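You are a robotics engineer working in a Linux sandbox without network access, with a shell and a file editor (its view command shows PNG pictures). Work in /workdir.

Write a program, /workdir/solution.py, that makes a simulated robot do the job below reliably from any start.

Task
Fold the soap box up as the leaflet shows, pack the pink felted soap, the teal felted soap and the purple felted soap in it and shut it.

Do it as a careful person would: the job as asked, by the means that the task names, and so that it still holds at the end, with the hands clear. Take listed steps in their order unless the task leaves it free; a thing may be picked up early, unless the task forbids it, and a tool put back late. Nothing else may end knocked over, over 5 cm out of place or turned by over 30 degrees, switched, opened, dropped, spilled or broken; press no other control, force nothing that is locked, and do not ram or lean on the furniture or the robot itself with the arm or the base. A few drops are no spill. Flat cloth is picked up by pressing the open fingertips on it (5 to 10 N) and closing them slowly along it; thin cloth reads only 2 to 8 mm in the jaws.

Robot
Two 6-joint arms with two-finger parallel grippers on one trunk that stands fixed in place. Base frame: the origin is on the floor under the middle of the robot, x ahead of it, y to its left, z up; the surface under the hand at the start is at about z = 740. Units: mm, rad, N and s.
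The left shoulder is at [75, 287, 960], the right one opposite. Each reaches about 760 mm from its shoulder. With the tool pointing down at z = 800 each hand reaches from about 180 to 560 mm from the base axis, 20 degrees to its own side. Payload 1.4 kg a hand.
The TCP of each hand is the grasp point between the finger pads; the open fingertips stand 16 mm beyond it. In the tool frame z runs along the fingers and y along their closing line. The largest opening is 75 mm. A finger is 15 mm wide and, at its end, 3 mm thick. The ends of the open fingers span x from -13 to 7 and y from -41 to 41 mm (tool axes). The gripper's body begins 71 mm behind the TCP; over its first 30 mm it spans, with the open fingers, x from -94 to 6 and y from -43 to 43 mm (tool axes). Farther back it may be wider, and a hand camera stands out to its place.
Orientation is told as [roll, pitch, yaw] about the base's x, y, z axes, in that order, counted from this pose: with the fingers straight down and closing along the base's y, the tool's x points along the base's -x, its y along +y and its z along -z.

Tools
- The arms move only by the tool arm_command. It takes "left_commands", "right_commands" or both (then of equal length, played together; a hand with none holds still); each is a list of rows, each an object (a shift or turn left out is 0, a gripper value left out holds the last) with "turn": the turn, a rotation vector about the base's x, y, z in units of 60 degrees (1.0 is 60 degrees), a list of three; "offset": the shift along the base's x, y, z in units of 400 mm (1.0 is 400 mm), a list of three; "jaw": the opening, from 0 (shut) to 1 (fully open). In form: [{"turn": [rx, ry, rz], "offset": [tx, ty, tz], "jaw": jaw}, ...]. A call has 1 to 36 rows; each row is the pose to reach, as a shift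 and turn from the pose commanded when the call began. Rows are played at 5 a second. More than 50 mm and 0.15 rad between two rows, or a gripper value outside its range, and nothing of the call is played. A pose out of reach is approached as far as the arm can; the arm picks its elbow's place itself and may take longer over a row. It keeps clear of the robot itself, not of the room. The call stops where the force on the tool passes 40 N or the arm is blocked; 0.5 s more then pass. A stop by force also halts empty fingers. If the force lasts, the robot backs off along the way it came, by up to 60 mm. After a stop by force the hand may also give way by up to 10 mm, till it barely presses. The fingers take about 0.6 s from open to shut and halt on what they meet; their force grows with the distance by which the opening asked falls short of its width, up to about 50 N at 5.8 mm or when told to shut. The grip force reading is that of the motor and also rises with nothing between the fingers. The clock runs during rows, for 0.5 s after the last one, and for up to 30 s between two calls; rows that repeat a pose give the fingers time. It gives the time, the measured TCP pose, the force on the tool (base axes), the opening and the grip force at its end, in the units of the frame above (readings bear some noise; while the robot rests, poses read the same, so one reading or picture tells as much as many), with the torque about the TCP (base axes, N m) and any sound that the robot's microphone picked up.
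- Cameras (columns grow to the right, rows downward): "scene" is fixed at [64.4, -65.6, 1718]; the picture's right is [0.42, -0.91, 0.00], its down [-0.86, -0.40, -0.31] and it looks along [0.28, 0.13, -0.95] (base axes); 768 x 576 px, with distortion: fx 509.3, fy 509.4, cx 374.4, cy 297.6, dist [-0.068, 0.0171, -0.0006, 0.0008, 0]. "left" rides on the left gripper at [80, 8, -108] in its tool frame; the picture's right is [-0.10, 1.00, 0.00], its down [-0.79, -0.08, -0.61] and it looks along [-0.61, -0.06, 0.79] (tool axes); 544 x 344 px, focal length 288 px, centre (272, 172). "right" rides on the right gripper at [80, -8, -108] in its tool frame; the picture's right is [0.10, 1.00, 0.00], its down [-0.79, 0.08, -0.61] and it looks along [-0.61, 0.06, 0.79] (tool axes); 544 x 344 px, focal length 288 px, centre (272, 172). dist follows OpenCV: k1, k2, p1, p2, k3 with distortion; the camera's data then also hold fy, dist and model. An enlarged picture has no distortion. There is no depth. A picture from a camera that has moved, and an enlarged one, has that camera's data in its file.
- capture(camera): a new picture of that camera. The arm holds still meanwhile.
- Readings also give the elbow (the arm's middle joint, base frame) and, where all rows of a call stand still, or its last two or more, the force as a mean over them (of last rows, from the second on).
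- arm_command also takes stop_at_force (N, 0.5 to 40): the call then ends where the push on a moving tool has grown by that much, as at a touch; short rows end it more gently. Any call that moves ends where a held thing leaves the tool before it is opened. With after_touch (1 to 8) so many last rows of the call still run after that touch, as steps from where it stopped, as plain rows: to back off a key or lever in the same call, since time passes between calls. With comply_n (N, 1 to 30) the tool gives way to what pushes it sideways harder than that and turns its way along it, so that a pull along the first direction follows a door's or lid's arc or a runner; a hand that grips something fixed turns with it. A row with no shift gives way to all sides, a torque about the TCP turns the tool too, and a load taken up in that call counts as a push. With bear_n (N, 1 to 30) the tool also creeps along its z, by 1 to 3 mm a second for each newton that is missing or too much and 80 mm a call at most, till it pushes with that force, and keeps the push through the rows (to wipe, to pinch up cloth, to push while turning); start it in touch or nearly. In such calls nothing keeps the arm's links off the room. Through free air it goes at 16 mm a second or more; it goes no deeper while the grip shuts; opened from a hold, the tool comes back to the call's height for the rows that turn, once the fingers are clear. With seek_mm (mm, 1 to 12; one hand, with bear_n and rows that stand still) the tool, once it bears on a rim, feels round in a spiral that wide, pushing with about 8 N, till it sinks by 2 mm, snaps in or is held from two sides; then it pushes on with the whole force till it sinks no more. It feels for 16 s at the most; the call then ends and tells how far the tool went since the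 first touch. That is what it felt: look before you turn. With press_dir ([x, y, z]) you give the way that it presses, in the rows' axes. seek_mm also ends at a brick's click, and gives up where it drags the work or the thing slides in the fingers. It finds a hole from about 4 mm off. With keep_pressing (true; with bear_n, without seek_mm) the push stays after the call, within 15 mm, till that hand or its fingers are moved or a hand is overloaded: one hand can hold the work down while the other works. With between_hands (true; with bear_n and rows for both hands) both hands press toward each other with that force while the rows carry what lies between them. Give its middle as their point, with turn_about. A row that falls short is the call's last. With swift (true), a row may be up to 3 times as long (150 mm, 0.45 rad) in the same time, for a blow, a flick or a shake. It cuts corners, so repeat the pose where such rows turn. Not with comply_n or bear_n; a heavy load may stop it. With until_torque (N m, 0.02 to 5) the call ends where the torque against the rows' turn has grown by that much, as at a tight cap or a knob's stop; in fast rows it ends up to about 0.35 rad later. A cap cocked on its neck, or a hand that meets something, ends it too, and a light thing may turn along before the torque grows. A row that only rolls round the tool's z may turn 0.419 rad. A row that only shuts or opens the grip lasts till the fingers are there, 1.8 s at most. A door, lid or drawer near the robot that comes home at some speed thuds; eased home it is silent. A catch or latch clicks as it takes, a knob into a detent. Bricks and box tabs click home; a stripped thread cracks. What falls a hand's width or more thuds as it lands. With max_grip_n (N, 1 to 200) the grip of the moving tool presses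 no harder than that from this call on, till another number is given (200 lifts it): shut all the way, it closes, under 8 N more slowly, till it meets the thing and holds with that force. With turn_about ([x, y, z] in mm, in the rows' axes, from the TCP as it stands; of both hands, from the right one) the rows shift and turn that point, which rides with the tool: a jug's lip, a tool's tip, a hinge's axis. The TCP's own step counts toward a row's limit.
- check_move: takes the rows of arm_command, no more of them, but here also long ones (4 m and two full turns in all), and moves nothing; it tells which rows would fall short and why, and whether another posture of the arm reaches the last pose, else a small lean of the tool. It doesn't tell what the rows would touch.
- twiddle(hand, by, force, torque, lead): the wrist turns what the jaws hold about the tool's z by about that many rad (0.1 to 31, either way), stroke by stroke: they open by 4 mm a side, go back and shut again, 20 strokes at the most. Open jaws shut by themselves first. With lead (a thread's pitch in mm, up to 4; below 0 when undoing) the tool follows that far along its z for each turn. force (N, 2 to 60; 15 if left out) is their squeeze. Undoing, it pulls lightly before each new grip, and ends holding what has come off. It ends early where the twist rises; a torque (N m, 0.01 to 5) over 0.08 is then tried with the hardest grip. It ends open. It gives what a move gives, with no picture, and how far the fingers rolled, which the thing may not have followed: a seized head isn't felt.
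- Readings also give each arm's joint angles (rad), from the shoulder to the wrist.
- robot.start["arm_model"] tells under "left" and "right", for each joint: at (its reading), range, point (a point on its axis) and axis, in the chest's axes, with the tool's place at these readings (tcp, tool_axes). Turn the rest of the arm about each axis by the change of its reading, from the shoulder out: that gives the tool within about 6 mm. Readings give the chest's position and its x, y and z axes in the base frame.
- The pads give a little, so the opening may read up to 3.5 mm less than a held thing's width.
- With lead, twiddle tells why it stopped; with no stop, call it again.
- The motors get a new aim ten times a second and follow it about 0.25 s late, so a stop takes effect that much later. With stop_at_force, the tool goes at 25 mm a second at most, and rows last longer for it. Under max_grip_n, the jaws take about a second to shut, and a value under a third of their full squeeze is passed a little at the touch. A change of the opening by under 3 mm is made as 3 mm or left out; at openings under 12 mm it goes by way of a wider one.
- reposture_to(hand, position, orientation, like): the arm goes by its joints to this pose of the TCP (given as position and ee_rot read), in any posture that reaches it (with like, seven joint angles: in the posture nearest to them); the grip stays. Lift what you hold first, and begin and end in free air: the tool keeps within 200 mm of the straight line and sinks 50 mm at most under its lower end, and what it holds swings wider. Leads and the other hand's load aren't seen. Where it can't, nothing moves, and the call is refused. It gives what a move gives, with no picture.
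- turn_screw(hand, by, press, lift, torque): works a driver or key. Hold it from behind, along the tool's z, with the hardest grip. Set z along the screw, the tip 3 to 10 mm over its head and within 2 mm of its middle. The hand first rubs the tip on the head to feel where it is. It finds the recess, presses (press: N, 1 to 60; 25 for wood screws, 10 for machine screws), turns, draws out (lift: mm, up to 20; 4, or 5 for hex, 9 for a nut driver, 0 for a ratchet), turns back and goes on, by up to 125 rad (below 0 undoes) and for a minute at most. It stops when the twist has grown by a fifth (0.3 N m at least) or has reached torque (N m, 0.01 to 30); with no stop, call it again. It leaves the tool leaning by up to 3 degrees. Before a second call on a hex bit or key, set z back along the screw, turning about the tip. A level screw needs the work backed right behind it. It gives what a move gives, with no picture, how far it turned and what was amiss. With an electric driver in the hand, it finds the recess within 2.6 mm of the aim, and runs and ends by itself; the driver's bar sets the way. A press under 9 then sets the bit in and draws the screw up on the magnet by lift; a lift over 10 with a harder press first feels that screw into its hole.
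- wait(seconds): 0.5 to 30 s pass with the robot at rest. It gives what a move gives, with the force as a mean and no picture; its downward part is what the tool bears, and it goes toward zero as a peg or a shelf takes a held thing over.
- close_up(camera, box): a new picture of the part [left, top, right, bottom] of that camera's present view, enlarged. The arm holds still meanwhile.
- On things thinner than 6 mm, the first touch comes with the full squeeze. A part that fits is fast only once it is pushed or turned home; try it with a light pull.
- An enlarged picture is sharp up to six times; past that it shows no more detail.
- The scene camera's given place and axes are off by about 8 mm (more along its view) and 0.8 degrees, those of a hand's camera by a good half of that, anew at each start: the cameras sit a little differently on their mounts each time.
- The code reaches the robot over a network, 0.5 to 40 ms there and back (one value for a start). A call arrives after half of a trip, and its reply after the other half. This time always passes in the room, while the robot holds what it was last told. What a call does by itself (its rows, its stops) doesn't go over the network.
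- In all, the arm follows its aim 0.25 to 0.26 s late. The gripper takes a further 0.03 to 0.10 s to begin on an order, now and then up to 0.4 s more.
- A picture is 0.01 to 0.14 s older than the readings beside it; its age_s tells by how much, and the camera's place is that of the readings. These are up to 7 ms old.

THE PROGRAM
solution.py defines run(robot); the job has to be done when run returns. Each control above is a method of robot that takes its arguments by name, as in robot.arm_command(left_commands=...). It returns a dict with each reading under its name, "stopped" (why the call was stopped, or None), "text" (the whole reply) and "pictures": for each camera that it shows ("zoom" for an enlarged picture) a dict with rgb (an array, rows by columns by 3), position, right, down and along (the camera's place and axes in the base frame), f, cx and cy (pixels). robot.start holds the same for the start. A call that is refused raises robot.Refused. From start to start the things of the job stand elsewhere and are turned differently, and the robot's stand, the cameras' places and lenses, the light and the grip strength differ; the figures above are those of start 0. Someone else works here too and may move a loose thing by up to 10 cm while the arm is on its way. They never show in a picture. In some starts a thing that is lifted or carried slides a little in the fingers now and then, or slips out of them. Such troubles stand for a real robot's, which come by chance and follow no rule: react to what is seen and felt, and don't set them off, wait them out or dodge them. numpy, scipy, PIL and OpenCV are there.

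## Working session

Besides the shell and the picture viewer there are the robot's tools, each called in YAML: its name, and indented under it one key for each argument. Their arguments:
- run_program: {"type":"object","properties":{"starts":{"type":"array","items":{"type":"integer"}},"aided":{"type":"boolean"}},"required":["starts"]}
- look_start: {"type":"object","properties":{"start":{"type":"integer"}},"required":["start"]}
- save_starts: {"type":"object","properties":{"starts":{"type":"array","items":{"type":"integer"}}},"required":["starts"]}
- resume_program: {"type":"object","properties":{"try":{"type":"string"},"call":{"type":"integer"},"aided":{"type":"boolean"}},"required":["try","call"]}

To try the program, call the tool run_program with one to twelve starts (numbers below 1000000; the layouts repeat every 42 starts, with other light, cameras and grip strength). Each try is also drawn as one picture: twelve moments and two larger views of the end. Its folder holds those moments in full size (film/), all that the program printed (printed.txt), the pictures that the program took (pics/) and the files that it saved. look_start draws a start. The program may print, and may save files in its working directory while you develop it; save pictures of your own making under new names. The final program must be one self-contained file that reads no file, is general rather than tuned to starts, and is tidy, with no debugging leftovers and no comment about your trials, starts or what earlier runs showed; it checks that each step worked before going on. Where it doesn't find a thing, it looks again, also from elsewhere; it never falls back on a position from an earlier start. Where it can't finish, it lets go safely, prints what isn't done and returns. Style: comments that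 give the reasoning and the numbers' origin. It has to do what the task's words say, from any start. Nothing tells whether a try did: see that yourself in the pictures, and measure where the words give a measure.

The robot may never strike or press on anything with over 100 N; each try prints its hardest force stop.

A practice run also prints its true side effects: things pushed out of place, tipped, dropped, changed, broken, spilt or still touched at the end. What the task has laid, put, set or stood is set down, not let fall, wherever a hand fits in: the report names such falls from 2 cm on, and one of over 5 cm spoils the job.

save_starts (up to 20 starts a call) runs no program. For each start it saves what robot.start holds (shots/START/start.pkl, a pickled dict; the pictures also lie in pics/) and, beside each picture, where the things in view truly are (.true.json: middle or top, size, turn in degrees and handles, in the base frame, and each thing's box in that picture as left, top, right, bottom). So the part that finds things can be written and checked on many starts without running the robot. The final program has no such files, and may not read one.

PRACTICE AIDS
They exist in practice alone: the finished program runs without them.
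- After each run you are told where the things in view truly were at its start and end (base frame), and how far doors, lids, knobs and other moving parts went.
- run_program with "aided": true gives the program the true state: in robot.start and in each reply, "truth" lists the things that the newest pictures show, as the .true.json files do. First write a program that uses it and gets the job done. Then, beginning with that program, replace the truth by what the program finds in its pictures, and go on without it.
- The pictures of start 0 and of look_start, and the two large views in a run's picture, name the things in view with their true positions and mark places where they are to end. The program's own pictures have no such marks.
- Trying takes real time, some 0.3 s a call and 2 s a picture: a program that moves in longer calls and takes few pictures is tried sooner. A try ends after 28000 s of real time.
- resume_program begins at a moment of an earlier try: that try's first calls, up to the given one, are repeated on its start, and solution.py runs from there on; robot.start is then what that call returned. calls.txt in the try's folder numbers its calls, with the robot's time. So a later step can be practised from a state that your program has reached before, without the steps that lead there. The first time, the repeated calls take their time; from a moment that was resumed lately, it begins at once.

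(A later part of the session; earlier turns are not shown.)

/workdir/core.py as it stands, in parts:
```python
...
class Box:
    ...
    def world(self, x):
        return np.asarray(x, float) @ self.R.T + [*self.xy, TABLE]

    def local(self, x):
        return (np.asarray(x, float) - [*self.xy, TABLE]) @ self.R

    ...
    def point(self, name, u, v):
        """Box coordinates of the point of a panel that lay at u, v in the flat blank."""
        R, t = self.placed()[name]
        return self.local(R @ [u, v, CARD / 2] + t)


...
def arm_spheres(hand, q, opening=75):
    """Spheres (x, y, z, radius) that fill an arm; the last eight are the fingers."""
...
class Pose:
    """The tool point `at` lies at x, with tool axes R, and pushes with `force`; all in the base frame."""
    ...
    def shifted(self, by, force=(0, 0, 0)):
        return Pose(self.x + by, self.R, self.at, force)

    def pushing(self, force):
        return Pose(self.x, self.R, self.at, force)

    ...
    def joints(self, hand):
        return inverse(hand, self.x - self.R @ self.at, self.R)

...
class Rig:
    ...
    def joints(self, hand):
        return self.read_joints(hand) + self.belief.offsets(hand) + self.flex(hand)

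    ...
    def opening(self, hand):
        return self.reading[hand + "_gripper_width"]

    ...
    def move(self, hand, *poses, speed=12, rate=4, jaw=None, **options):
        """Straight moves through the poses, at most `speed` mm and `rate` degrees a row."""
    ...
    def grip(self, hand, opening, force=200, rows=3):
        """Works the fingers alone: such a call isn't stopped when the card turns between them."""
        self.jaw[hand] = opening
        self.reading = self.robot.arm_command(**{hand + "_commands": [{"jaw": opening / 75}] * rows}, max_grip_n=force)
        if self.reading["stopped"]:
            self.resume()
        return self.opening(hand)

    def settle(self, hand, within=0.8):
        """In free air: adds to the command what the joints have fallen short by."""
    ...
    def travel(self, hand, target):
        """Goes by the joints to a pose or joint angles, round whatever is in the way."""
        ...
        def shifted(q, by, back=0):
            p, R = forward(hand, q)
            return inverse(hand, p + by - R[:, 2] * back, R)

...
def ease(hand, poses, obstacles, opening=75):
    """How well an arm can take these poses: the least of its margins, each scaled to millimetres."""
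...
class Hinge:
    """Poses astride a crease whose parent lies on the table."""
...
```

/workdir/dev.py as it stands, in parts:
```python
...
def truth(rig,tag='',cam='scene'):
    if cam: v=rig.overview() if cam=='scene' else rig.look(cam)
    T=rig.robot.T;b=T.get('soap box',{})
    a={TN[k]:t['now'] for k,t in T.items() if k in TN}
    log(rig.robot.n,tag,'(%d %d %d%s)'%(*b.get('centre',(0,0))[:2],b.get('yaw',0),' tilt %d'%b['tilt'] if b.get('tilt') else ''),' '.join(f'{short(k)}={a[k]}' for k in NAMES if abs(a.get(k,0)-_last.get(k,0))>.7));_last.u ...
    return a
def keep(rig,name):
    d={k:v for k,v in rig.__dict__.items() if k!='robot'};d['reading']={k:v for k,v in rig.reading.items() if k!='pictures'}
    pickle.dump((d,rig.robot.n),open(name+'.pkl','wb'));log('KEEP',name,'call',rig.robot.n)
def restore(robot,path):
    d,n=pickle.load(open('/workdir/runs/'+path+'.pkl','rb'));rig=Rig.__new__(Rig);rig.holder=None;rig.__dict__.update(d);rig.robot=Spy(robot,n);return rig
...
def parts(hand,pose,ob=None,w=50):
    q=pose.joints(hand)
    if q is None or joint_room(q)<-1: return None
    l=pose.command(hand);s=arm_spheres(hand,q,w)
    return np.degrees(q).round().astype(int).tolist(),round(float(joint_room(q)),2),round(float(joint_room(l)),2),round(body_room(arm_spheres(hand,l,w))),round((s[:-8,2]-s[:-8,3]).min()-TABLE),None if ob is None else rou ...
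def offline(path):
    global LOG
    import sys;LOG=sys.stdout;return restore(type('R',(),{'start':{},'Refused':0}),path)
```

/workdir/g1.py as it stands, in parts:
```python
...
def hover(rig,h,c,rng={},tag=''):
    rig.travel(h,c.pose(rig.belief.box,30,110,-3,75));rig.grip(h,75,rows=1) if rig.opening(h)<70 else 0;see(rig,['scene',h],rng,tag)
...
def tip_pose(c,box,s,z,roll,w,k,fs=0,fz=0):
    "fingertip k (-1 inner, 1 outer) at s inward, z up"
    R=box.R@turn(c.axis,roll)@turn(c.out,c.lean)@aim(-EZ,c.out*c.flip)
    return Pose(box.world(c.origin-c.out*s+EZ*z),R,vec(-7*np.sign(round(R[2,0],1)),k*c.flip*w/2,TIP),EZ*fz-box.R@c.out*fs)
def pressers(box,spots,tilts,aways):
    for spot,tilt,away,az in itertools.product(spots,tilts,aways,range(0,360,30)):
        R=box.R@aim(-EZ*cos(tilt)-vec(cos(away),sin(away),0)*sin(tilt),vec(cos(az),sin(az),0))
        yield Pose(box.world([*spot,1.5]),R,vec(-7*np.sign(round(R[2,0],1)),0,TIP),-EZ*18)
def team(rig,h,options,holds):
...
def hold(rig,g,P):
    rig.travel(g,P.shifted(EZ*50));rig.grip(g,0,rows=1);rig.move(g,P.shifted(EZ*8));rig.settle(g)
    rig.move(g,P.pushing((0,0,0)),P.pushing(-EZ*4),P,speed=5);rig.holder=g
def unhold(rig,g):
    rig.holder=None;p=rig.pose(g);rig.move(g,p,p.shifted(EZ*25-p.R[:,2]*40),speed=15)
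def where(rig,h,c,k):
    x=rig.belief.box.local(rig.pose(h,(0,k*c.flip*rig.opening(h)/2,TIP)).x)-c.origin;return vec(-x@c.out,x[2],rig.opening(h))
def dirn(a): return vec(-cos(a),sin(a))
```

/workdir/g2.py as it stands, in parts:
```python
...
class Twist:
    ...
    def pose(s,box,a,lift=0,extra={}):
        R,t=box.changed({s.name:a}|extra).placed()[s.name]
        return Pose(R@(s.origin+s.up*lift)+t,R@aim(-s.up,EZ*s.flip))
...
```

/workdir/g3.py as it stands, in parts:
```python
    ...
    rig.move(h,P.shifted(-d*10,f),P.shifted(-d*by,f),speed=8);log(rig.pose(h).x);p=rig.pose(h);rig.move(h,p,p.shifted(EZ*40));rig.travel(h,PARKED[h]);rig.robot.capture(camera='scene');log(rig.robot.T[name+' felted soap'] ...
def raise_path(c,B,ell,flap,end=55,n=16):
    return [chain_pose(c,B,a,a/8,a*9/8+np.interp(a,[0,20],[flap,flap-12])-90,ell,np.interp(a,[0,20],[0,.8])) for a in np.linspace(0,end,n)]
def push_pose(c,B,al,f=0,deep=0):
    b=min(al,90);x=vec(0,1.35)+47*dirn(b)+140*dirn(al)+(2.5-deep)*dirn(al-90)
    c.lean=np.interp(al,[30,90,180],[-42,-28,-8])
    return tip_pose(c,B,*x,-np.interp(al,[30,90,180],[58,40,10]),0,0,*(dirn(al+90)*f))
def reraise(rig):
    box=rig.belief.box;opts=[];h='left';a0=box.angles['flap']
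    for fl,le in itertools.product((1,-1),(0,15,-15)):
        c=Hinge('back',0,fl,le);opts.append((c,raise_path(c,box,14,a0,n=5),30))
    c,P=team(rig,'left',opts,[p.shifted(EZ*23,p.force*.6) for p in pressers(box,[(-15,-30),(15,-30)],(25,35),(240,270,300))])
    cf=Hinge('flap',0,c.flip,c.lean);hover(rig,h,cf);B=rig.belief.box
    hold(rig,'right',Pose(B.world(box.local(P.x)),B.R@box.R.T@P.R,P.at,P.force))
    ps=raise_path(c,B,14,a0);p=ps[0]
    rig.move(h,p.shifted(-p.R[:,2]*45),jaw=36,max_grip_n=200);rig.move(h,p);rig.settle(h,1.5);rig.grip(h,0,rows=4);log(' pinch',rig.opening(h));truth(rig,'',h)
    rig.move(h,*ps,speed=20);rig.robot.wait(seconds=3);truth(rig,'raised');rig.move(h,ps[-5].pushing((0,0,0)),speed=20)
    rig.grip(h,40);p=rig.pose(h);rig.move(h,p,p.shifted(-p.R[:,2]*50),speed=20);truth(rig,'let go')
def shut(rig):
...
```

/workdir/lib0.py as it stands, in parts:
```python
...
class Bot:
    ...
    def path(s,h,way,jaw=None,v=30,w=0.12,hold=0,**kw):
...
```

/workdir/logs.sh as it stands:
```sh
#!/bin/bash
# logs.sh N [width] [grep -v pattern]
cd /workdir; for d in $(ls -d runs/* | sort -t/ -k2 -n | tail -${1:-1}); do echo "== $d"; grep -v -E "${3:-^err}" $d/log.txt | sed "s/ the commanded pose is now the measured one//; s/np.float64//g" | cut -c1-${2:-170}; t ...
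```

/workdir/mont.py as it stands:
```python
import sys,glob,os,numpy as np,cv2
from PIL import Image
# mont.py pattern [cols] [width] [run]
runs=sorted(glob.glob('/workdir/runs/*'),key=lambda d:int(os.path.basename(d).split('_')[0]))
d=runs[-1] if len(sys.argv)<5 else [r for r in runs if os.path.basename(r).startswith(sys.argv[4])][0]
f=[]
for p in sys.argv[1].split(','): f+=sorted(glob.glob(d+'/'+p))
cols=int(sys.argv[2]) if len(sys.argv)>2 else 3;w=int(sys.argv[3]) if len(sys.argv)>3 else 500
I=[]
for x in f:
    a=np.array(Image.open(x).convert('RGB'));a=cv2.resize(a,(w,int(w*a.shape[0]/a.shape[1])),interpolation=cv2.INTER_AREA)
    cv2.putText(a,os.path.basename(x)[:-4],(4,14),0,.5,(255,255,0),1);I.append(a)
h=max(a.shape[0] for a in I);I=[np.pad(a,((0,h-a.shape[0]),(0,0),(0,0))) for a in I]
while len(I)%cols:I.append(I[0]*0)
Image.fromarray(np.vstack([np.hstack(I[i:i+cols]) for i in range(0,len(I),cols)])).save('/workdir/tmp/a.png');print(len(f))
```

View /workdir/tmp/a.png

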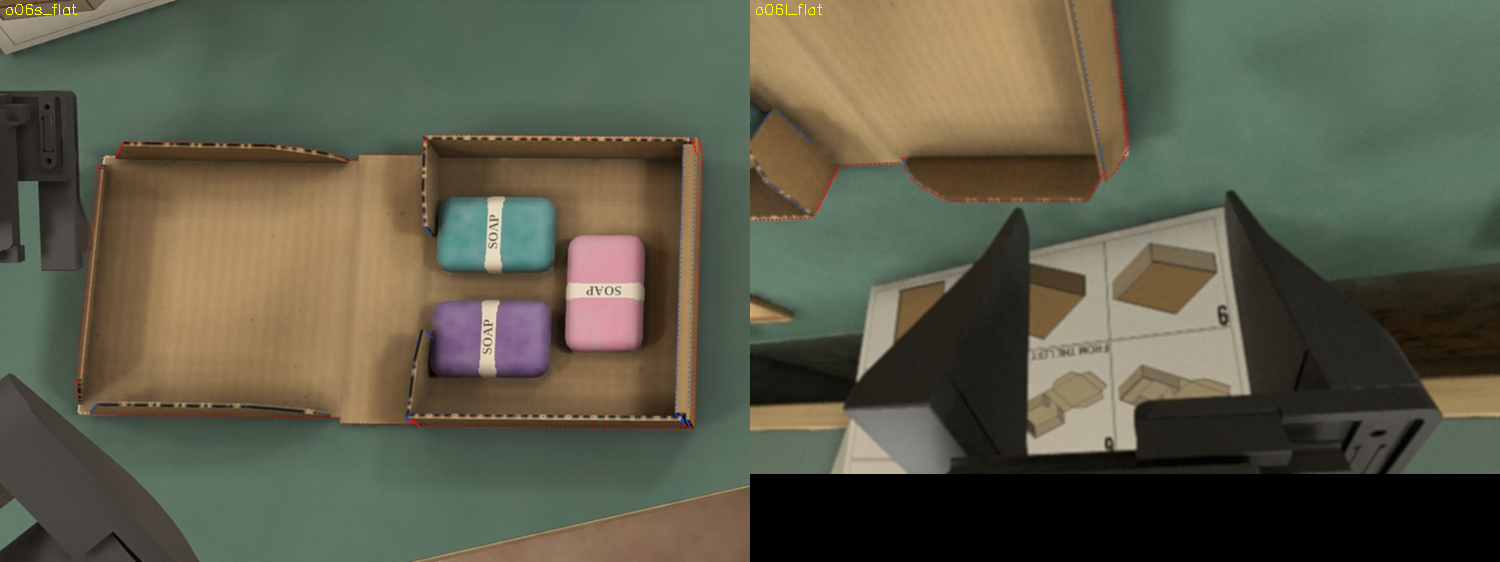

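```bash
cd /workdir && sed -i 's/np.interp(a,\[0,20\],\[flap,flap-12\])/np.interp(a,[0,20],[flap,flap+4])/' g3.py && cat > solution.py <<'E'
import sys;sys.path.insert(0,'/workdir')
from g3 import *
def run(robot):
    rig=restore(robot,'063_start25/flat')
    reraise(rig);unhold(rig,'right');rig.travel('right',PARKED['right']);see(rig,['scene'],tag='raised');keep(rig,'raised');a=rig.belief.angles
    if a['back']*210+a['lid']*163>12*57: shut(rig)
E
cat > tmp/c.py <<'E'
import sys;sys.path.insert(0,'/workdir')
from g3 import *
rig=offline('063_start25/flat');box=rig.belief.box;opts=[]
for fl,le in itertools.product((1,-1),(0,15,-15)):
    c=Hinge('back',0,fl,le);opts.append((c,raise_path(c,box,14,103,n=5),30));print(fl,le,ease('left',opts[-1][1],rig.fixtures,30)[0])
c,P=team(rig,'left',opts,[p.shifted(EZ*23,p.force*.6) for p in pressers(box,[(-15,-30),(15,-30)],(25,35),(240,270,300))])
E
python3 tmp/c.py; cat runs/060_start25/log.txt | tail -12
```

```text
1 0 28.736108871299187
1 15 -1000
1 -15 35.09057433366612
-1 0 -1000
-1 15 -1000
-1 -15 -1000
team 2 79 12.0 1 0 [ 0.  86.5  0. ] [ 15.  -30.   24.5] [ 0.3  0.5 -0.8] [ 0.9 -0.5  0. ]
KEEP packed call 789
team 2 79 12.3 1 0 [ 0.  86.5  0. ] [-15.  -30.   24.5] [ 0.3  0.5 -0.8] [-0.  -0.9 -0.5]
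792  (384 189 -13) front=89.4 inner=90.6
   seen [387.1 192.1] -13.0 {} [ 888. 1049.]
 pinch 2.1
808  (384 189 -13) flap=90.1
811 raised (383 190 -13) back=55.3 lid=10.9 flap=76.8
815 let go (383 190 -13) back=6.7 lid=4.3 flap=78.0
816  (383 190 -13) 
   seen [387.8 194.2] -12.7 {} [512. 782.]
KEEP raised call 816
shut -2.5 1 -8.0 11.0
```

resume_program:
  try: "063_start25"
  call: 863
  aided: true

```text
start 25: the program crashed; ended at 1476 s after 29 calls; force stops 0; side effects: none; picture: runs/064_start25/film.png
truly, at the start (base frame, mm): soap box middle [388.0, 188.0, 741.0], turned -5.0 degrees; pink felted soap middle [485.0, -131.0, 755.0], turned -97.0 degrees; soap box inside top [388.0, 190.0, 743.0], turned -5.0 degrees; teal felted soap middle [569.0, -140.0, 755.0], turned -97.0 degrees; purple felted soap middle [654.0, -150.0, 755.0], turned -97.0 degrees; soap box left front ear middle [268.0, 87.0, 741.0], turned to -0.0 degrees (shut 90.0, open 0.0); soap box left side middle [278.0, 199.0, 741.0], turned to 0.0 degrees (shut 90.0, open 0.0); soap box front wall middle [377.0, 79.0, 741.0], turned to -0.0 degrees (shut 90.0, open 0.0); soap box wall top middle [375.0, 52.0, 741.0], turned to -0.0 degrees (shut 90.0, open 0.0); soap box inner wall middle [372.0, 26.0, 741.0], turned to 0.0 degrees (shut 90.0, open 0.0); soap box left back ear middle [289.0, 308.0, 741.0], turned to 0.0 degrees (shut 90.0, open 0.0); soap box right front ear middle [487.0, 66.0, 741.0], turned to -0.0 degrees (shut 90.0, open 0.0); soap box back wall middle [398.0, 298.0, 741.0], turned to -0.0 degrees (shut 90.0, open 0.0); soap box right side middle [497.0, 178.0, 741.0], turned to 0.0 degrees (shut 90.0, open 0.0); soap box right back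 ear middle [508.0, 287.0, 741.0], turned to 0.0 degrees (shut 90.0, open 0.0); soap box left lid wing middle [309.0, 415.0, 741.0], turned to 0.0 degrees (shut 90.0, open 0.0)
truly, at the end (base frame, mm): soap box middle [383.0, 188.0, 741.0], turned -13.0 degrees; pink felted soap middle [372.0, 161.0, 754.0], turned -13.0 degrees; soap box inside top [384.0, 190.0, 743.0], turned -13.0 degrees; teal felted soap middle [424.0, 220.0, 754.0], turned -103.0 degrees; purple felted soap middle [359.0, 236.0, 754.0], turned -103.0 degrees; soap box lid middle [433.0, 396.0, 761.0], turned to 4.2 degrees (shut 90.0, open 0.0); soap box left lid wing middle [353.0, 415.0, 779.0], turned to 91.0 degrees (shut 90.0, open 0.0); soap box right lid wing middle [512.0, 377.0, 779.0], turned to 90.0 degrees (shut 90.0, open 0.0); soap box lid flap middle [449.0, 467.0, 793.0], turned to 103.4 degrees (shut 90.0, open 0.0); soap box back wall middle [409.0, 296.0, 744.0], turned to 6.0 degrees (shut 90.0, open 0.0); soap box left side middle [299.0, 208.0, 765.0], turned to 89.1 degrees (shut 90.0, open 0.0); soap box right side middle [468.0, 168.0, 765.0], turned to 89.1 degrees (shut 90.0, open 0.0); leaflet middle [693.0, 311.0, 888.0], turned -84.0 degrees; soap box wall top middle [364.0, 107.0, 789.0], turned to 88.5 degrees (shut 90.0, open 0.0); soap box inner wall middle [365.0, 111.0, 766.0], turned to 90.7 degrees (shut 90.0, open 0.0); soap box front wall middle [363.0, 104.0, 765.0], turned to 89.4 degrees (shut 90.0, open 0.0)
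truly, parts that move: soap box left front ear turns from 90 (shut) to 0 (open) degrees: -0 at the start, -0 to 89.6 on the way, 89.6 at the end; soap box left side turns from 90 (shut) to 0 (open) degrees: 0 at the start, 0 to 89.1 on the way, 89.1 at the end; soap box front wall turns from 90 (shut) to 0 (open) degrees: -0 at the start, -0 to 89.4 on the way, 89.4 at the end; soap box wall top turns from 90 (shut) to 0 (open) degrees: -0 at the start, -0 to 88.5 on the way, 88.5 at the end; soap box inner wall turns from 90 (shut) to 0 (open) degrees: 0 at the start, 0 to 90.7 on the way, 90.7 at the end; soap box left back ear turns from 90 (shut) to 0 (open) degrees: 0 at the start, 0 to 94.2 on the way, 94.2 at the end; soap box right front ear turns from 90 (shut) to 0 (open) degrees: -0 at the start, -0 to -0 on the way, -0 at the end; soap box back wall turns from 90 (shut) to 0 (open) degrees: -0 at the start, -0 to 53.8 on the way, 6 at the end
Traceback (most recent call last):
  File "solution.py", line 6, in run
    if a['back']*210+a['lid']*163>12*57: shut(rig)
                                         ~~~~^^^^^
  File "/workdir/g3.py", line 55, in shut
    rig.travel(h,P.shifted(-P.R[:,2]*60));rig.move(h,P,jaw=0,max_grip_n=200)
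    ~~~~~~~~~~^^^^^^^^^^^^^^^^^^^^^^^^^^^
  File "/workdir/core.py", line 783, in travel
    raise GiveUp("a pose is out of reach")
core.GiveUp: a pose is out of reach
```

```bash
cd /workdir && cat runs/064_start25/log.txt; cat runs/062_start25/solution.py; cat runs/062_start25/log.txt; cat > tmp/c.py <<'E'
import sys;sys.path.insert(0,'/workdir')
from g3 import *
rig=offline('064_start25/raised');B=rig.belief.box;print(B.xy,B.yaw,B.angles['back'],B.angles['lid'])
c=Hinge('back',0,1,0)
for a in (1,3,10,30,60,90,120,150,180):
    P=push_pose(c,B,a,1.5);print(a,parts('left',P,rig.fixtures,0),parts('left',P.shifted(-P.R[:,2]*60),rig.fixtures,0))
E
python3 tmp/c.py
```

```text
team 2 79 11.8 1 0 [ 0.  86.5  0. ] [ 15.  -30.   24.5] [ 0.3  0.5 -0.8] [ 0.9 -0.5  0. ]
866  (383 188 -13) front=89.4 top=88.5 lid=2.1 flap=103.3 far=89.1 FBE=91.7 FW=90.0 near=89.1 NBE=94.2 NW=91.0
   seen [386.3 191.4] -13.0 {} [ 993. 1161.]
 pinch 1.9
882  (383 188 -13) inner=90.7 flap=100.8 NFE=89.6
885 raised (383 188 -13) back=53.8 lid=11.4 flap=104.1
889 let go (383 188 -13) back=6.0 lid=4.2
892 raised (383 188 -13) 
   seen [390.8 195.3] -13.2 {} [685. 922.]
KEEP raised call 892
shut -5.2 1 -8.0 10.2
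import sys;sys.path.insert(0,'/workdir')
from g3 import *
def run(robot):
    rig=restore(robot,'060_start25/raised')
    unhold(rig,'right');rig.travel('right',PARKED['right']);by_wing(rig,'near wing',-1,25,62,106);see(rig,['scene']);keep(rig,'raised')
    shut(rig)
ease 12.6
 pinch 2.4
826  (385 189 -13) front=89.4 top=88.5 back=7.0 lid=4.2 flap=78.1 far=89.1 FBE=91.7 FW=77.1 near=89.1 NBE=94.2 NW=77.0
828 half (381 160 -6 tilt 9) back=36.6 NFE=89.6
831 raised (391 104 -5) back=56.1 lid=13.3 NW=80.8
833 back (376 142 -8 tilt 7) inner=90.6 back=39.2 lid=6.4 NW=79.8
836 let go (379 143 -10) back=6.2 lid=4.2 NW=77.3
837  (379 143 -10) 
   seen [387.3 170.6] -10.7 {} [305. 812.]
KEEP raised call 837
shut -4.5 1 -8.0 10.4
841 90 (379 143 -10) back=73.1 lid=13.4
843 115 (379 143 -10) back=90.6 lid=14.4
KEEP 115 call 843
845 135 (379 143 -10) lid=36.2
847 155 (385 127 -10) lid=42.2 FBE=93.5 FW=76.3 NW=76.6
849 165 (385 127 -10) NBE=95.4
851 172 (385 127 -10) top=86.8 inner=92.3 FW=75.5 NW=75.7
  TEXT 852 ['stopped in row 2 (left hand): the force on the tool passed its limit at 41 N (the readings are from after the stop); the commanded pose is now the measured one']
855 180 (382 123 -10) top=85.9 inner=93.2 NBE=94.6
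  TEXT 856 ['stopped in row 24 (left hand): the force on the tool passed its limit at 41 N (the readings are from after the stop); the commanded pose is now the measured one']
859 5 (382 123 -10) lid=41.2
  TEXT 860 ['stopped in row 22 (left hand): the force on the tool passed its limit at 41 N (the readings are from after the stop); the commanded pose is now the measured one']
863 10 (382 123 -10) lid=39.9 FW=74.6 NW=74.7
  TEXT 864 ['stopped in row 23 (left hand): the force on the tool passed its limit at 43 N (the readings are from after the stop); the commanded pose is now the measured one']
867 18 (379 123 -9) lid=41.4 FBE=92.5
KEEP pressed call 867
870 end (377 115 -9) back=45.7 lid=21.2
[390.8 195.3] -13.176410405844686 6.0 4.2
1 ([-43, 76, 57, 68, 25, -46], 0.34, 0.33, 134, -3, 122) ([-49, 83, 39, 91, 28, -59], -0.06, -0.06, 102, 21, 172)
3 ([-43, 75, 57, 69, 25, -46], 0.34, 0.32, 133, 4, 124) ([-49, 82, 39, 92, 28, -59], -0.07, -0.07, 102, 28, 174)
10 ([-43, 71, 60, 70, 25, -45], 0.32, 0.3, 133, 27, 128) ([-49, 77, 42, 93, 28, -58], -0.08, -0.08, 101, 50, 177)
30 ([-41, 58, 70, 69, 24, -42], 0.33, 0.31, 127, 88, 141) ([-48, 63, 56, 91, 27, -56], -0.05, -0.05, 96, 112, 185)
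60 ([-33, 35, 87, 62, 33, -32], 0.46, 0.43, 144, 176, 160) ([-40, 38, 76, 81, 34, -45], 0.12, 0.12, 120, 178, 193)
90 ([-18, 18, 102, 51, 43, -16], 0.65, 0.63, 131, 178, 172) ([-25, 17, 93, 68, 43, -27], 0.35, 0.35, 114, 178, 197)
120 ([-2, 12, 108, 43, 57, -4], 0.78, 0.77, 125, 178, 185) ([-7, 9, 101, 58, 56, -11], 0.53, 0.53, 112, 178, 209)
150 ([12, 17, 110, 37, 70, 4], 0.89, 0.89, 123, 174, 186) ([9, 11, 105, 50, 70, 1], 0.67, 0.67, 114, 178, 204)
180 ([20, 30, 107, 33, 81, 9], 0.96, 0.96, 129, 109, 170) ([19, 22, 104, 45, 81, 7], 0.76, 0.76, 124, 167, 186)
```

```bash
cd /workdir && sed -i 's/rig.travel(h,P.shifted(-P.R\[:,2\]\*60));rig.move(h,P,jaw=0,max_grip_n=200)/rig.grip(h,0);rig.travel(h,P.shifted(-P.R[:,2]*15+B.R[:,1]*25));rig.move(h,P,jaw=0,max_grip_n=200)/' g3.py && cat > solution.py <<'E'
import sys;sys.path.insert(0,'/workdir')
from g3 import *
def run(robot):
    rig=restore(robot,'064_start25/raised')
    shut(rig)
E
cat >> tmp/c.py <<'E'
P=push_pose(c,B,2,0);print(parts('left',P.shifted(-P.R[:,2]*15+B.R[:,1]*25),rig.fixtures,0))
E
python3 tmp/c.py | tail -1
```

```text
([-46, 88, 31, 89, 26, -52], -0.01, -0.01, 130, 7, 140)
```

resume_program:
  try: "064_start25"
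  call: 892
  aided: true

```text
start 25: the program crashed; ended at 1477 s after 1 calls; force stops 0; side effects: none; picture: runs/065_start25/film.png
truly, at the start (base frame, mm): soap box middle [388.0, 188.0, 741.0], turned -5.0 degrees; pink felted soap middle [485.0, -131.0, 755.0], turned -97.0 degrees; soap box inside top [388.0, 190.0, 743.0], turned -5.0 degrees; teal felted soap middle [569.0, -140.0, 755.0], turned -97.0 degrees; purple felted soap middle [654.0, -150.0, 755.0], turned -97.0 degrees; soap box left front ear middle [268.0, 87.0, 741.0], turned to -0.0 degrees (shut 90.0, open 0.0); soap box left side middle [278.0, 199.0, 741.0], turned to 0.0 degrees (shut 90.0, open 0.0); soap box front wall middle [377.0, 79.0, 741.0], turned to -0.0 degrees (shut 90.0, open 0.0); soap box wall top middle [375.0, 52.0, 741.0], turned to -0.0 degrees (shut 90.0, open 0.0); soap box inner wall middle [372.0, 26.0, 741.0], turned to 0.0 degrees (shut 90.0, open 0.0); soap box left back ear middle [289.0, 308.0, 741.0], turned to 0.0 degrees (shut 90.0, open 0.0); soap box right front ear middle [487.0, 66.0, 741.0], turned to -0.0 degrees (shut 90.0, open 0.0); soap box back wall middle [398.0, 298.0, 741.0], turned to -0.0 degrees (shut 90.0, open 0.0); soap box right side middle [497.0, 178.0, 741.0], turned to 0.0 degrees (shut 90.0, open 0.0); soap box right back ear middle [508.0, 287.0, 741.0], turned to 0.0 degrees (shut 90.0, open 0.0); soap box left lid wing middle [309.0, 415.0, 741.0], turned to 0.0 degrees (shut 90.0, open 0.0)
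truly, at the end (base frame, mm): soap box middle [383.0, 188.0, 741.0], turned -13.0 degrees; pink felted soap middle [372.0, 161.0, 754.0], turned -13.0 degrees; soap box inside top [384.0, 190.0, 743.0], turned -13.0 degrees; teal felted soap middle [424.0, 220.0, 754.0], turned -103.0 degrees; purple felted soap middle [359.0, 236.0, 754.0], turned -103.0 degrees; soap box lid middle [433.0, 396.0, 761.0], turned to 4.2 degrees (shut 90.0, open 0.0); soap box left lid wing middle [353.0, 415.0, 779.0], turned to 91.0 degrees (shut 90.0, open 0.0); soap box right lid wing middle [512.0, 377.0, 779.0], turned to 90.0 degrees (shut 90.0, open 0.0); soap box lid flap middle [449.0, 467.0, 793.0], turned to 103.4 degrees (shut 90.0, open 0.0); soap box back wall middle [409.0, 296.0, 744.0], turned to 6.0 degrees (shut 90.0, open 0.0); soap box right back ear middle [461.0, 255.0, 765.0], turned to 91.7 degrees (shut 90.0, open 0.0); soap box left side middle [299.0, 208.0, 765.0], turned to 89.1 degrees (shut 90.0, open 0.0); soap box right side middle [468.0, 168.0, 765.0], turned to 89.1 degrees (shut 90.0, open 0.0); leaflet middle [693.0, 311.0, 888.0], turned -84.0 degrees; soap box wall top middle [364.0, 107.0, 789.0], turned to 88.5 degrees (shut 90.0, open 0.0); soap box inner wall middle [365.0, 111.0, 766.0], turned to 90.7 degrees (shut 90.0, open 0.0)
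truly, parts that move: soap box left front ear turns from 90 (shut) to 0 (open) degrees: -0 at the start, -0 to -0 on the way, -0 at the end; soap box left side turns from 90 (shut) to 0 (open) degrees: 0 at the start, 0 to 89.1 on the way, 89.1 at the end; soap box front wall turns from 90 (shut) to 0 (open) degrees: -0 at the start, -0 to 89.4 on the way, 89.4 at the end; soap box wall top turns from 90 (shut) to 0 (open) degrees: -0 at the start, -0 to 88.5 on the way, 88.5 at the end; soap box inner wall turns from 90 (shut) to 0 (open) degrees: 0 at the start, 0 to 90.7 on the way, 90.7 at the end; soap box left back ear turns from 90 (shut) to 0 (open) degrees: 0 at the start, 0 to 94.2 on the way, 94.2 at the end; soap box right front ear turns from 90 (shut) to 0 (open) degrees: -0 at the start, -0 to -0 on the way, -0 at the end; soap box back wall turns from 90 (shut) to 0 (open) degrees: -0 at the start, -0 to 53.8 on the way, 6 at the end
Traceback (most recent call last):
  File "solution.py", line 5, in run
    shut(rig)
    ~~~~^^^^^
  File "/workdir/g3.py", line 55, in shut
    rig.grip(h,0);rig.travel(h,P.shifted(-P.R[:,2]*15+B.R[:,1]*25));rig.move(h,P,jaw=0,max_grip_n=200)
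                  ~~~~~~~~~~^^^^^^^^^^^^^^^^^^^^^^^^^^^^^^^^^^^^^^^
  File "/workdir/core.py", line 783, in travel
    raise GiveUp("a pose is out of reach")
core.GiveUp: a pose is out of reach
```

```bash
cd /workdir && ./logs.sh 1 200
```

```text
== runs/065_start25
shut -5.2 1 -8.0 10.2
                  ~~~~~~~~~~^^^^^^^^^^^^^^^^^^^^^^^^^^^^^^^^^^^^^^^
  File "/workdir/core.py", line 783, in travel
    raise GiveUp("a pose is out of reach")
core.GiveUp: a pose is out of reach
```

```bash
cd /workdir && cat > tmp/c.py <<'E'
import sys;sys.path.insert(0,'/workdir')
from g3 import *
rig=offline('064_start25/raised');B=rig.belief.box
c=Hinge('back',0,1,0)
P=push_pose(c,B,2,0)
for d in (10,20,30): print(d,parts('left',P.shifted(-P.R[:,2]*d),rig.fixtures,0),B.local(P.shifted(-P.R[:,2]*d).x))
print(B.point('lid',0,297))
E
python3 tmp/c.py; sed -i 's/P.shifted(-P.R\[:,2\]\*15+B.R\[:,1\]\*25)/P.shifted(-P.R[:,2]*30)/' g3.py
```

```text
10 ([-44, 76, 55, 72, 25, -48], 0.27, 0.27, 127, 5, 131) [ -6.7 279.8   9.3]
20 ([-45, 77, 52, 76, 26, -50], 0.21, 0.21, 122, 9, 139) [-13.4 286.1  13.3]
30 ([-46, 78, 49, 80, 26, -53], 0.14, 0.14, 117, 13, 147) [-20.1 292.4  17.2]
[  0.  294.2  35.2]
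```

resume_program:
  try: "064_start25"
  call: 892
  aided: true

```text
start 25: the program ran to its end; ended at 1514 s after 27 calls; force stops 0; side effects: none; picture: runs/066_start25/film.png
truly, at the start (base frame, mm): soap box middle [388.0, 188.0, 741.0], turned -5.0 degrees; pink felted soap middle [485.0, -131.0, 755.0], turned -97.0 degrees; soap box inside top [388.0, 190.0, 743.0], turned -5.0 degrees; teal felted soap middle [569.0, -140.0, 755.0], turned -97.0 degrees; purple felted soap middle [654.0, -150.0, 755.0], turned -97.0 degrees; soap box left front ear middle [268.0, 87.0, 741.0], turned to -0.0 degrees (shut 90.0, open 0.0); soap box left side middle [278.0, 199.0, 741.0], turned to 0.0 degrees (shut 90.0, open 0.0); soap box front wall middle [377.0, 79.0, 741.0], turned to -0.0 degrees (shut 90.0, open 0.0); soap box wall top middle [375.0, 52.0, 741.0], turned to -0.0 degrees (shut 90.0, open 0.0); soap box inner wall middle [372.0, 26.0, 741.0], turned to 0.0 degrees (shut 90.0, open 0.0); soap box left back ear middle [289.0, 308.0, 741.0], turned to 0.0 degrees (shut 90.0, open 0.0); soap box right front ear middle [487.0, 66.0, 741.0], turned to -0.0 degrees (shut 90.0, open 0.0); soap box back wall middle [398.0, 298.0, 741.0], turned to -0.0 degrees (shut 90.0, open 0.0); soap box right side middle [497.0, 178.0, 741.0], turned to 0.0 degrees (shut 90.0, open 0.0); soap box right back ear middle [508.0, 287.0, 741.0], turned to 0.0 degrees (shut 90.0, open 0.0); soap box left lid wing middle [309.0, 415.0, 741.0], turned to 0.0 degrees (shut 90.0, open 0.0)
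truly, at the end (base frame, mm): soap box middle [383.0, 188.0, 741.0], turned -13.0 degrees; pink felted soap middle [372.0, 161.0, 754.0], turned -13.0 degrees; soap box inside top [384.0, 190.0, 743.0], turned -13.0 degrees; teal felted soap middle [424.0, 220.0, 754.0], turned -103.0 degrees; purple felted soap middle [359.0, 236.0, 754.0], turned -103.0 degrees; soap box left lid wing middle [321.0, 278.0, 854.0], turned to 90.8 degrees (shut 90.0, open 0.0); soap box lid flap middle [395.0, 237.0, 925.0], turned to 103.0 degrees (shut 90.0, open 0.0); soap box lid middle [404.0, 277.0, 857.0], turned to 55.1 degrees (shut 90.0, open 0.0); soap box left back ear middle [344.0, 284.0, 765.0], turned to 88.9 degrees (shut 90.0, open 0.0); soap box back wall middle [407.0, 287.0, 760.0], turned to 52.2 degrees (shut 90.0, open 0.0); soap box left side middle [299.0, 208.0, 765.0], turned to 89.6 degrees (shut 90.0, open 0.0); soap box right lid wing middle [480.0, 240.0, 854.0], turned to 90.0 degrees (shut 90.0, open 0.0); soap box right back ear middle [461.0, 256.0, 765.0], turned to 88.2 degrees (shut 90.0, open 0.0); soap box left front ear middle [308.0, 120.0, 765.0], turned to 89.6 degrees (shut 90.0, open 0.0)
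truly, parts that move: soap box left front ear turns from 90 (shut) to 0 (open) degrees: -0 at the start, -0 to 89.6 on the way, 89.6 at the end; soap box left side turns from 90 (shut) to 0 (open) degrees: 0 at the start, 0 to 89.6 on the way, 89.6 at the end; soap box front wall turns from 90 (shut) to 0 (open) degrees: -0 at the start, -0 to 89.4 on the way, 89.4 at the end; soap box wall top turns from 90 (shut) to 0 (open) degrees: -0 at the start, -0 to 88.5 on the way, 88.4 at the end; soap box inner wall turns from 90 (shut) to 0 (open) degrees: 0 at the start, 0 to 90.7 on the way, 90.7 at the end; soap box left back ear turns from 90 (shut) to 0 (open) degrees: 0 at the start, 0 to 94.2 on the way, 88.9 at the end; soap box right front ear turns from 90 (shut) to 0 (open) degrees: -0 at the start, -0 to -0 on the way, -0 at the end; soap box back wall turns from 90 (shut) to 0 (open) degrees: -0 at the start, -0 to 90.6 on the way, 52.2 at the end
```

```bash
cd /workdir && ./logs.sh 1 200
```

```text
== runs/066_start25
shut -5.2 1 -8.0 10.2
898 90 (383 188 -13) top=88.5 inner=90.7 back=79.4 lid=13.7 flap=103.4 far=89.1 FBE=91.7 FW=90.0 near=89.1 NBE=94.2 NW=91.0
900 115 (383 188 -13) back=90.6 lid=22.3
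KEEP 115 call 900
902 135 (383 188 -13) front=89.4 lid=43.5
904 155 (383 188 -13) lid=63.3 NFE=89.6
906 165 (383 188 -13) lid=73.4
908 172 (383 188 -13) lid=81.0
910 180 (383 188 -13) lid=89.1
912 5 (383 188 -13) lid=91.9
914 10 (383 188 -13) 
916 18 (383 188 -13) 
KEEP pressed call 916
919 end (383 188 -13) back=52.2 lid=55.1 FBE=88.2 NBE=88.9
```

```bash
cd /workdir
python3 - <<'E'
import re
s=open('/workdir/g3.py').read()
s=s.replace("def raise_path(c,B,ell,flap,end=55,n=16):","def raise_path(c,B,ell,flap,end=55,n=16,to=103):").replace("[flap,flap+4]","[flap,to+3]")
s=s.replace("def reraise(rig):","def reraise(rig,to=103):").replace("ps=raise_path(c,B,14,a0);","ps=raise_path(c,B,14,a0,to=to);")
open('/workdir/g3.py','w').write(s)
E
cat > solution.py <<'E'
import sys;sys.path.insert(0,'/workdir')
from g3 import *
def run(robot):
    rig=restore(robot,'063_start25/flat')
    reraise(rig,95);unhold(rig,'right');rig.travel('right',PARKED['right']);see(rig,['scene'],tag='raised');keep(rig,'raised');a=rig.belief.angles
    if a['back']*210+a['lid']*163>12*57: shut(rig)
E
python3 mont.py 'pics/91[0246]_zoom.png,pics/919_zoom.png,pics/904_zoom.png' 3 520
```

```text
Traceback (most recent call last):
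  File "/workdir/mont.py", line 13, in <module>
    h=max(a.shape[0] for a in I);I=[np.pad(a,((0,h-a.shape[0]),(0,0),(0,0))) for a in I]
ValueError: max() iterable argument is empty
```

View /workdir/tmp/a.png

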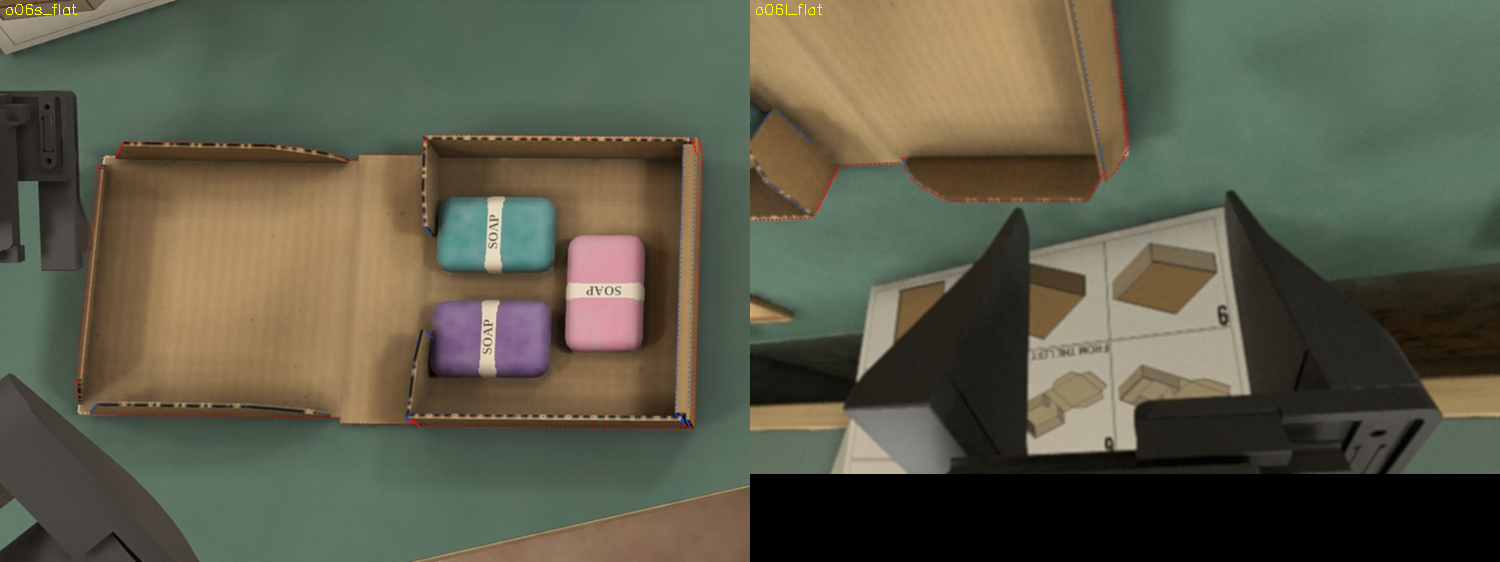

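resume_program:
  try: "063_start25"
  call: 863
  aided: true

```text
start 25: the program ran to its end; ended at 1511 s after 54 calls; force stops 0; side effects: none; picture: runs/067_start25/film.png
truly, at the start (base frame, mm): soap box middle [388.0, 188.0, 741.0], turned -5.0 degrees; pink felted soap middle [485.0, -131.0, 755.0], turned -97.0 degrees; soap box inside top [388.0, 190.0, 743.0], turned -5.0 degrees; teal felted soap middle [569.0, -140.0, 755.0], turned -97.0 degrees; purple felted soap middle [654.0, -150.0, 755.0], turned -97.0 degrees; soap box left front ear middle [268.0, 87.0, 741.0], turned to -0.0 degrees (shut 90.0, open 0.0); soap box left side middle [278.0, 199.0, 741.0], turned to 0.0 degrees (shut 90.0, open 0.0); soap box front wall middle [377.0, 79.0, 741.0], turned to -0.0 degrees (shut 90.0, open 0.0); soap box wall top middle [375.0, 52.0, 741.0], turned to -0.0 degrees (shut 90.0, open 0.0); soap box inner wall middle [372.0, 26.0, 741.0], turned to 0.0 degrees (shut 90.0, open 0.0); soap box left back ear middle [289.0, 308.0, 741.0], turned to 0.0 degrees (shut 90.0, open 0.0); soap box right front ear middle [487.0, 66.0, 741.0], turned to -0.0 degrees (shut 90.0, open 0.0); soap box back wall middle [398.0, 298.0, 741.0], turned to -0.0 degrees (shut 90.0, open 0.0); soap box right side middle [497.0, 178.0, 741.0], turned to 0.0 degrees (shut 90.0, open 0.0); soap box right back ear middle [508.0, 287.0, 741.0], turned to 0.0 degrees (shut 90.0, open 0.0); soap box left lid wing middle [309.0, 415.0, 741.0], turned to 0.0 degrees (shut 90.0, open 0.0)
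truly, at the end (base frame, mm): soap box middle [383.0, 188.0, 741.0], turned -13.0 degrees; pink felted soap middle [371.0, 160.0, 754.0], turned -13.0 degrees; soap box inside top [383.0, 190.0, 743.0], turned -13.0 degrees; teal felted soap middle [424.0, 220.0, 754.0], turned -103.0 degrees; purple felted soap middle [359.0, 236.0, 754.0], turned -103.0 degrees; soap box left lid wing middle [320.0, 278.0, 854.0], turned to 90.9 degrees (shut 90.0, open 0.0); soap box lid flap middle [394.0, 237.0, 927.0], turned to 96.7 degrees (shut 90.0, open 0.0); soap box lid middle [404.0, 277.0, 857.0], turned to 54.9 degrees (shut 90.0, open 0.0); soap box left back ear middle [344.0, 284.0, 765.0], turned to 88.9 degrees (shut 90.0, open 0.0); soap box back wall middle [406.0, 287.0, 760.0], turned to 52.1 degrees (shut 90.0, open 0.0); soap box left side middle [299.0, 208.0, 765.0], turned to 89.6 degrees (shut 90.0, open 0.0); soap box right lid wing middle [480.0, 241.0, 854.0], turned to 90.0 degrees (shut 90.0, open 0.0); soap box left front ear middle [308.0, 120.0, 765.0], turned to 89.6 degrees (shut 90.0, open 0.0)
truly, parts that move: soap box left front ear turns from 90 (shut) to 0 (open) degrees: -0 at the start, -0 to 89.6 on the way, 89.6 at the end; soap box left side turns from 90 (shut) to 0 (open) degrees: 0 at the start, 0 to 89.6 on the way, 89.6 at the end; soap box front wall turns from 90 (shut) to 0 (open) degrees: -0 at the start, -0 to 89.4 on the way, 89.4 at the end; soap box wall top turns from 90 (shut) to 0 (open) degrees: -0 at the start, -0 to 88.5 on the way, 88.4 at the end; soap box inner wall turns from 90 (shut) to 0 (open) degrees: 0 at the start, 0 to 90.7 on the way, 90.7 at the end; soap box left back ear turns from 90 (shut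) to 0 (open) degrees: 0 at the start, 0 to 94.2 on the way, 88.9 at the end; soap box right front ear turns from 90 (shut) to 0 (open) degrees: -0 at the start, -0 to -0 on the way, -0 at the end; soap box back wall turns from 90 (shut) to 0 (open) degrees: -0 at the start, -0 to 90.6 on the way, 52.1 at the end
```

```bash
cd /workdir && ./logs.sh 1 200
```

```text
== runs/067_start25
team 2 79 12.1 1 0 [ 0.  86.5  0. ] [ 15.  -30.   24.5] [ 0.3  0.5 -0.8] [ 0.9 -0.5  0. ]
866  (383 188 -13) top=88.5 lid=2.1 flap=103.3 far=89.1 FBE=91.7 FW=90.0 near=89.1 NBE=94.2 NW=91.0
   seen [386.3 191.6] -13.0 {} [ 997. 1161.]
 pinch 2.1
881  (383 188 -13) front=89.4 inner=90.7 flap=100.9 NFE=89.6
884 raised (383 188 -13) back=53.5 lid=10.9 flap=95.0
888 let go (383 188 -13) back=6.0 lid=4.2
891 raised (383 188 -13) 
   seen [390.9 194.4] -13.0 {} [619. 900.]
KEEP raised call 891
shut -5.2 1 -8.0 10.2
896 90 (383 188 -13) back=79.4 lid=13.8
898 115 (383 188 -13) back=90.6 lid=22.4
KEEP 115 call 898
900 135 (383 188 -13) lid=43.2
902 155 (383 188 -13) lid=64.1
904 165 (383 188 -13) lid=73.5
906 172 (383 188 -13) lid=80.7 flap=96.3
908 180 (383 188 -13) lid=89.3
910 5 (383 188 -13) lid=91.7
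912 10 (383 188 -13) 
914 18 (383 188 -13) 
KEEP pressed call 914
917 end (383 188 -13) back=52.1 lid=54.9 FBE=88.2 NBE=88.9
```

```bash
cd /workdir
cat > g4.py <<'E'
import sys;sys.path.insert(0,'/workdir')
from g3 import *
def reraise2(rig,low=55,to=74):
    box=rig.belief.box;opts=[];h='left';a0=box.angles['flap']
    for fl,le in itertools.product((1,-1),(0,15,-15)):
        c=Hinge('back',0,fl,le);opts.append((c,raise_path(c,box,14,a0,n=5),30))
    c,P=team(rig,'left',opts,[p.shifted(EZ*23,p.force*.6) for p in pressers(box,[(-15,-30),(15,-30)],(25,35),(240,270,300))])
    cf=Hinge('flap',0,c.flip,c.lean);hover(rig,h,cf);B=rig.belief.box
    hold(rig,'right',Pose(B.world(box.local(P.x)),B.R@box.R.T@P.R,P.at,P.force))
    ps=raise_path(c,B,14,a0,to=low-3,end=65);p=ps[0]
    rig.move(h,p.shifted(-p.R[:,2]*45),jaw=36,max_grip_n=200);rig.move(h,p);rig.settle(h,1.5);rig.grip(h,0,rows=4);log(' pinch',rig.opening(h));truth(rig,'',h)
    rig.move(h,*ps,speed=20);rig.robot.wait(seconds=7);truth(rig,'raised');ps=raise_path(c,B,14,a0,to=to,end=65);rig.move(h,ps[-1]);truth(rig);rig.move(h,ps[-6].pushing((0,0,0)),speed=20)
    rig.grip(h,40);p=rig.pose(h);rig.move(h,p,p.shifted(-p.R[:,2]*50),speed=20);truth(rig,'let go')
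def lever(c,B,al,f=0):
    b=min(al,90);d=np.interp(al,[125,160],[140,65]);x=vec(0,1.35)+47*dirn(b)+d*dirn(al)+2.5*dirn(al-90)
    c.lean=np.interp(al,[30,90,160],[-42,-28,-15])
    return tip_pose(c,B,*x,-np.interp(al,[30,90,160],[58,40,45]),0,0,*(dirn(al+90)*f*140/d))
def on_lid(c,B,lid,v,w,roll=-10,fs=0,fz=0,up=0):
    return tip_pose(c,B,v+86.5,49.7+(86.5-v)*np.tan(np.radians(90-lid))+up,roll,w,-1,fs,fz)
def stop_pose(c,B,v,z,f=0):
    return tip_pose(c,B,86.5-v,z,-20,0,0,0,-f)
def both(rig,c):
    return [where(rig,'right',c,k)[:2]-[86.5,0] for k in(-1,1)],rig.opening('right')
def plan_tuck(rig):
    B=rig.belief.box;best=(-1e9,);cl=Hinge('back',0,1,0);L=arm_spheres('left',lever(cl,B,160).joints('left'),0)
    cl.lean=-10;L2=arm_spheres('left',stop_pose(cl,B,92,1).joints('left'),0)
    for fl,le in itertools.product((1,-1),(0,12,-12,24,-24)):
        c=Hinge('front',0,fl,le);ps=[on_lid(c,B,70,-21,75,up=40),on_lid(c,B,70,-21,75),on_lid(c,B,81,-21,54,fs=5),on_lid(c,B,90,-35,75,0,fz=-8)]
        e,s=ease('right',ps,rig.fixtures,70)
        if e>-100:
            g=min(gap(s,L),gap(s,L2));log(fl,le,e,g);sc=min(e,g,15)-abs(le)/4
            if sc>best[0]: best=(sc,c)
    log('tuck',best[0],best[1].flip,best[1].lean);return best[1]
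def bring(rig):
    h='left';B=rig.belief.box;a0=B.angles['back']+B.angles['lid'];c=Hinge('back',0,1,0)
    a0=max(a0-8,1)+8;P=lever(c,B,a0-8)
    rig.grip(h,0);rig.travel(h,P.shifted(-P.R[:,2]*30));rig.move(h,P,jaw=0,max_grip_n=200)
    go=lambda a,b,f=1.2:rig.move(h,*[lever(c,B,x,f) for x in np.linspace(a,b,int(abs(b-a)/5)+2)[1:]],speed=15)
    go(a0-8,125);truth(rig,'125');go(125,160);truth(rig,'160');see(rig,['scene']);keep(rig,'brought')
def tuck(rig):
    h='right';B=rig.belief.box;c=plan_tuck(rig);cl=Hinge('back',0,1,-10)
    rig.grip(h,75);rig.travel(h,on_lid(c,B,70,-21,75,up=50));see(rig,['scene',h]);B=rig.belief.box
    rig.move(h,on_lid(c,B,70,-21,75,fz=-1));rig.settle(h,2);log(both(rig,c));truth(rig,'A on',h)
    p=rig.pose('left');rig.move('left',p,p.shifted(EZ*20+B.R[:,1]*10),stop_pose(cl,B,105,75),stop_pose(cl,B,100,10),speed=15);rig.settle('left')
    rig.move('left',stop_pose(cl,B,92,1.5),stop_pose(cl,B,92,1.5,4),stop_pose(cl,B,92,1.5,12),speed=4);log('stop',B.local(rig.pose('left').x),both(rig,c));truth(rig,'stop',h);keep(rig,'ready')
    fs=0
    for lid,w in((70,62),(70,54),(74,53),(78,53),(81,53)):
        for k in range(4):
            rig.move(h,on_lid(c,B,lid,-21,w,fs=fs,fz=-1.3),jaw=w,speed=5);A,Bt=both(rig,c)[0];log(lid,w,fs,A,Bt)
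            err=-21-A[0]
            if abs(err)<2.5: break
            fs=np.clip(fs+err/9,0,8)
        truth(rig,'',h)
    keep(rig,'tucked')
    rig.move(h,on_lid(c,B,82,-25,75,-3,fz=-2),jaw=75,speed=5);log(both(rig,c));truth(rig,'',h)
    for F in(3,8):
        rig.move(h,on_lid(c,B,90,-30,75,0,fz=-F),speed=4);log(both(rig,c));truth(rig,F,h)
    rig.robot.wait(seconds=8);keep(rig,'home');rig.move(h,on_lid(c,B,90,-30,75,0),on_lid(c,B,90,-30,75,0,up=25),speed=2);truth(rig,'off',h)
    unhold(rig,'left');rig.travel(h,PARKED[h]);rig.travel('left',PARKED['left']);truth(rig,'end');rig.robot.wait(seconds=30);truth(rig,'later')
E
cat > solution.py <<'E'
import sys;sys.path.insert(0,'/workdir')
from g4 import *
def run(robot):
    rig=restore(robot,'063_start25/flat')
    reraise2(rig);unhold(rig,'right');rig.travel('right',PARKED['right']);see(rig,['scene'],tag='raised');keep(rig,'raised');a=rig.belief.angles
    if a['back']*210+a['lid']*163>12*57: bring(rig);tuck(rig)
E
cat > tmp/c.py <<'E'
import sys;sys.path.insert(0,'/workdir')
from g4 import *
rig=offline('064_start25/raised');B=rig.belief.box
plan_tuck(rig);c=Hinge('back',0,1,0)
for a in (90,125,140,160): print(a,parts('left',lever(c,B,a,1.2),rig.fixtures,0))
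c.lean=-10;print(parts('left',stop_pose(c,B,92,1.5,12),rig.fixtures,0))
print(ease('left',raise_path(Hinge('back',0,1,0),B,14,103,to=74,end=65),rig.fixtures,30)[0])
E
python3 tmp/c.py
```

```text
1 0 21.3 31.8
1 12 32.9 31.0
1 24 43.7 31.3
-1 12 -10.5 30.8
-1 24 50.3 31.0
tuck 15.0 1 0
90 ([-18, 18, 102, 51, 43, -16], 0.65, 0.63, 132, 178, 172)
125 ([-5, 17, 110, 41, 45, -5], 0.74, 0.74, 126, 178, 170)
140 ([-5, 24, 111, 36, 44, -7], 0.73, 0.73, 131, 151, 149)
160 ([-8, 36, 106, 39, 43, -15], 0.72, 0.74, 120, 103, 117)
([-6, 41, 104, 32, 68, -17], 0.98, 1.03, 131, 54, 98)
49.450048939098934
```

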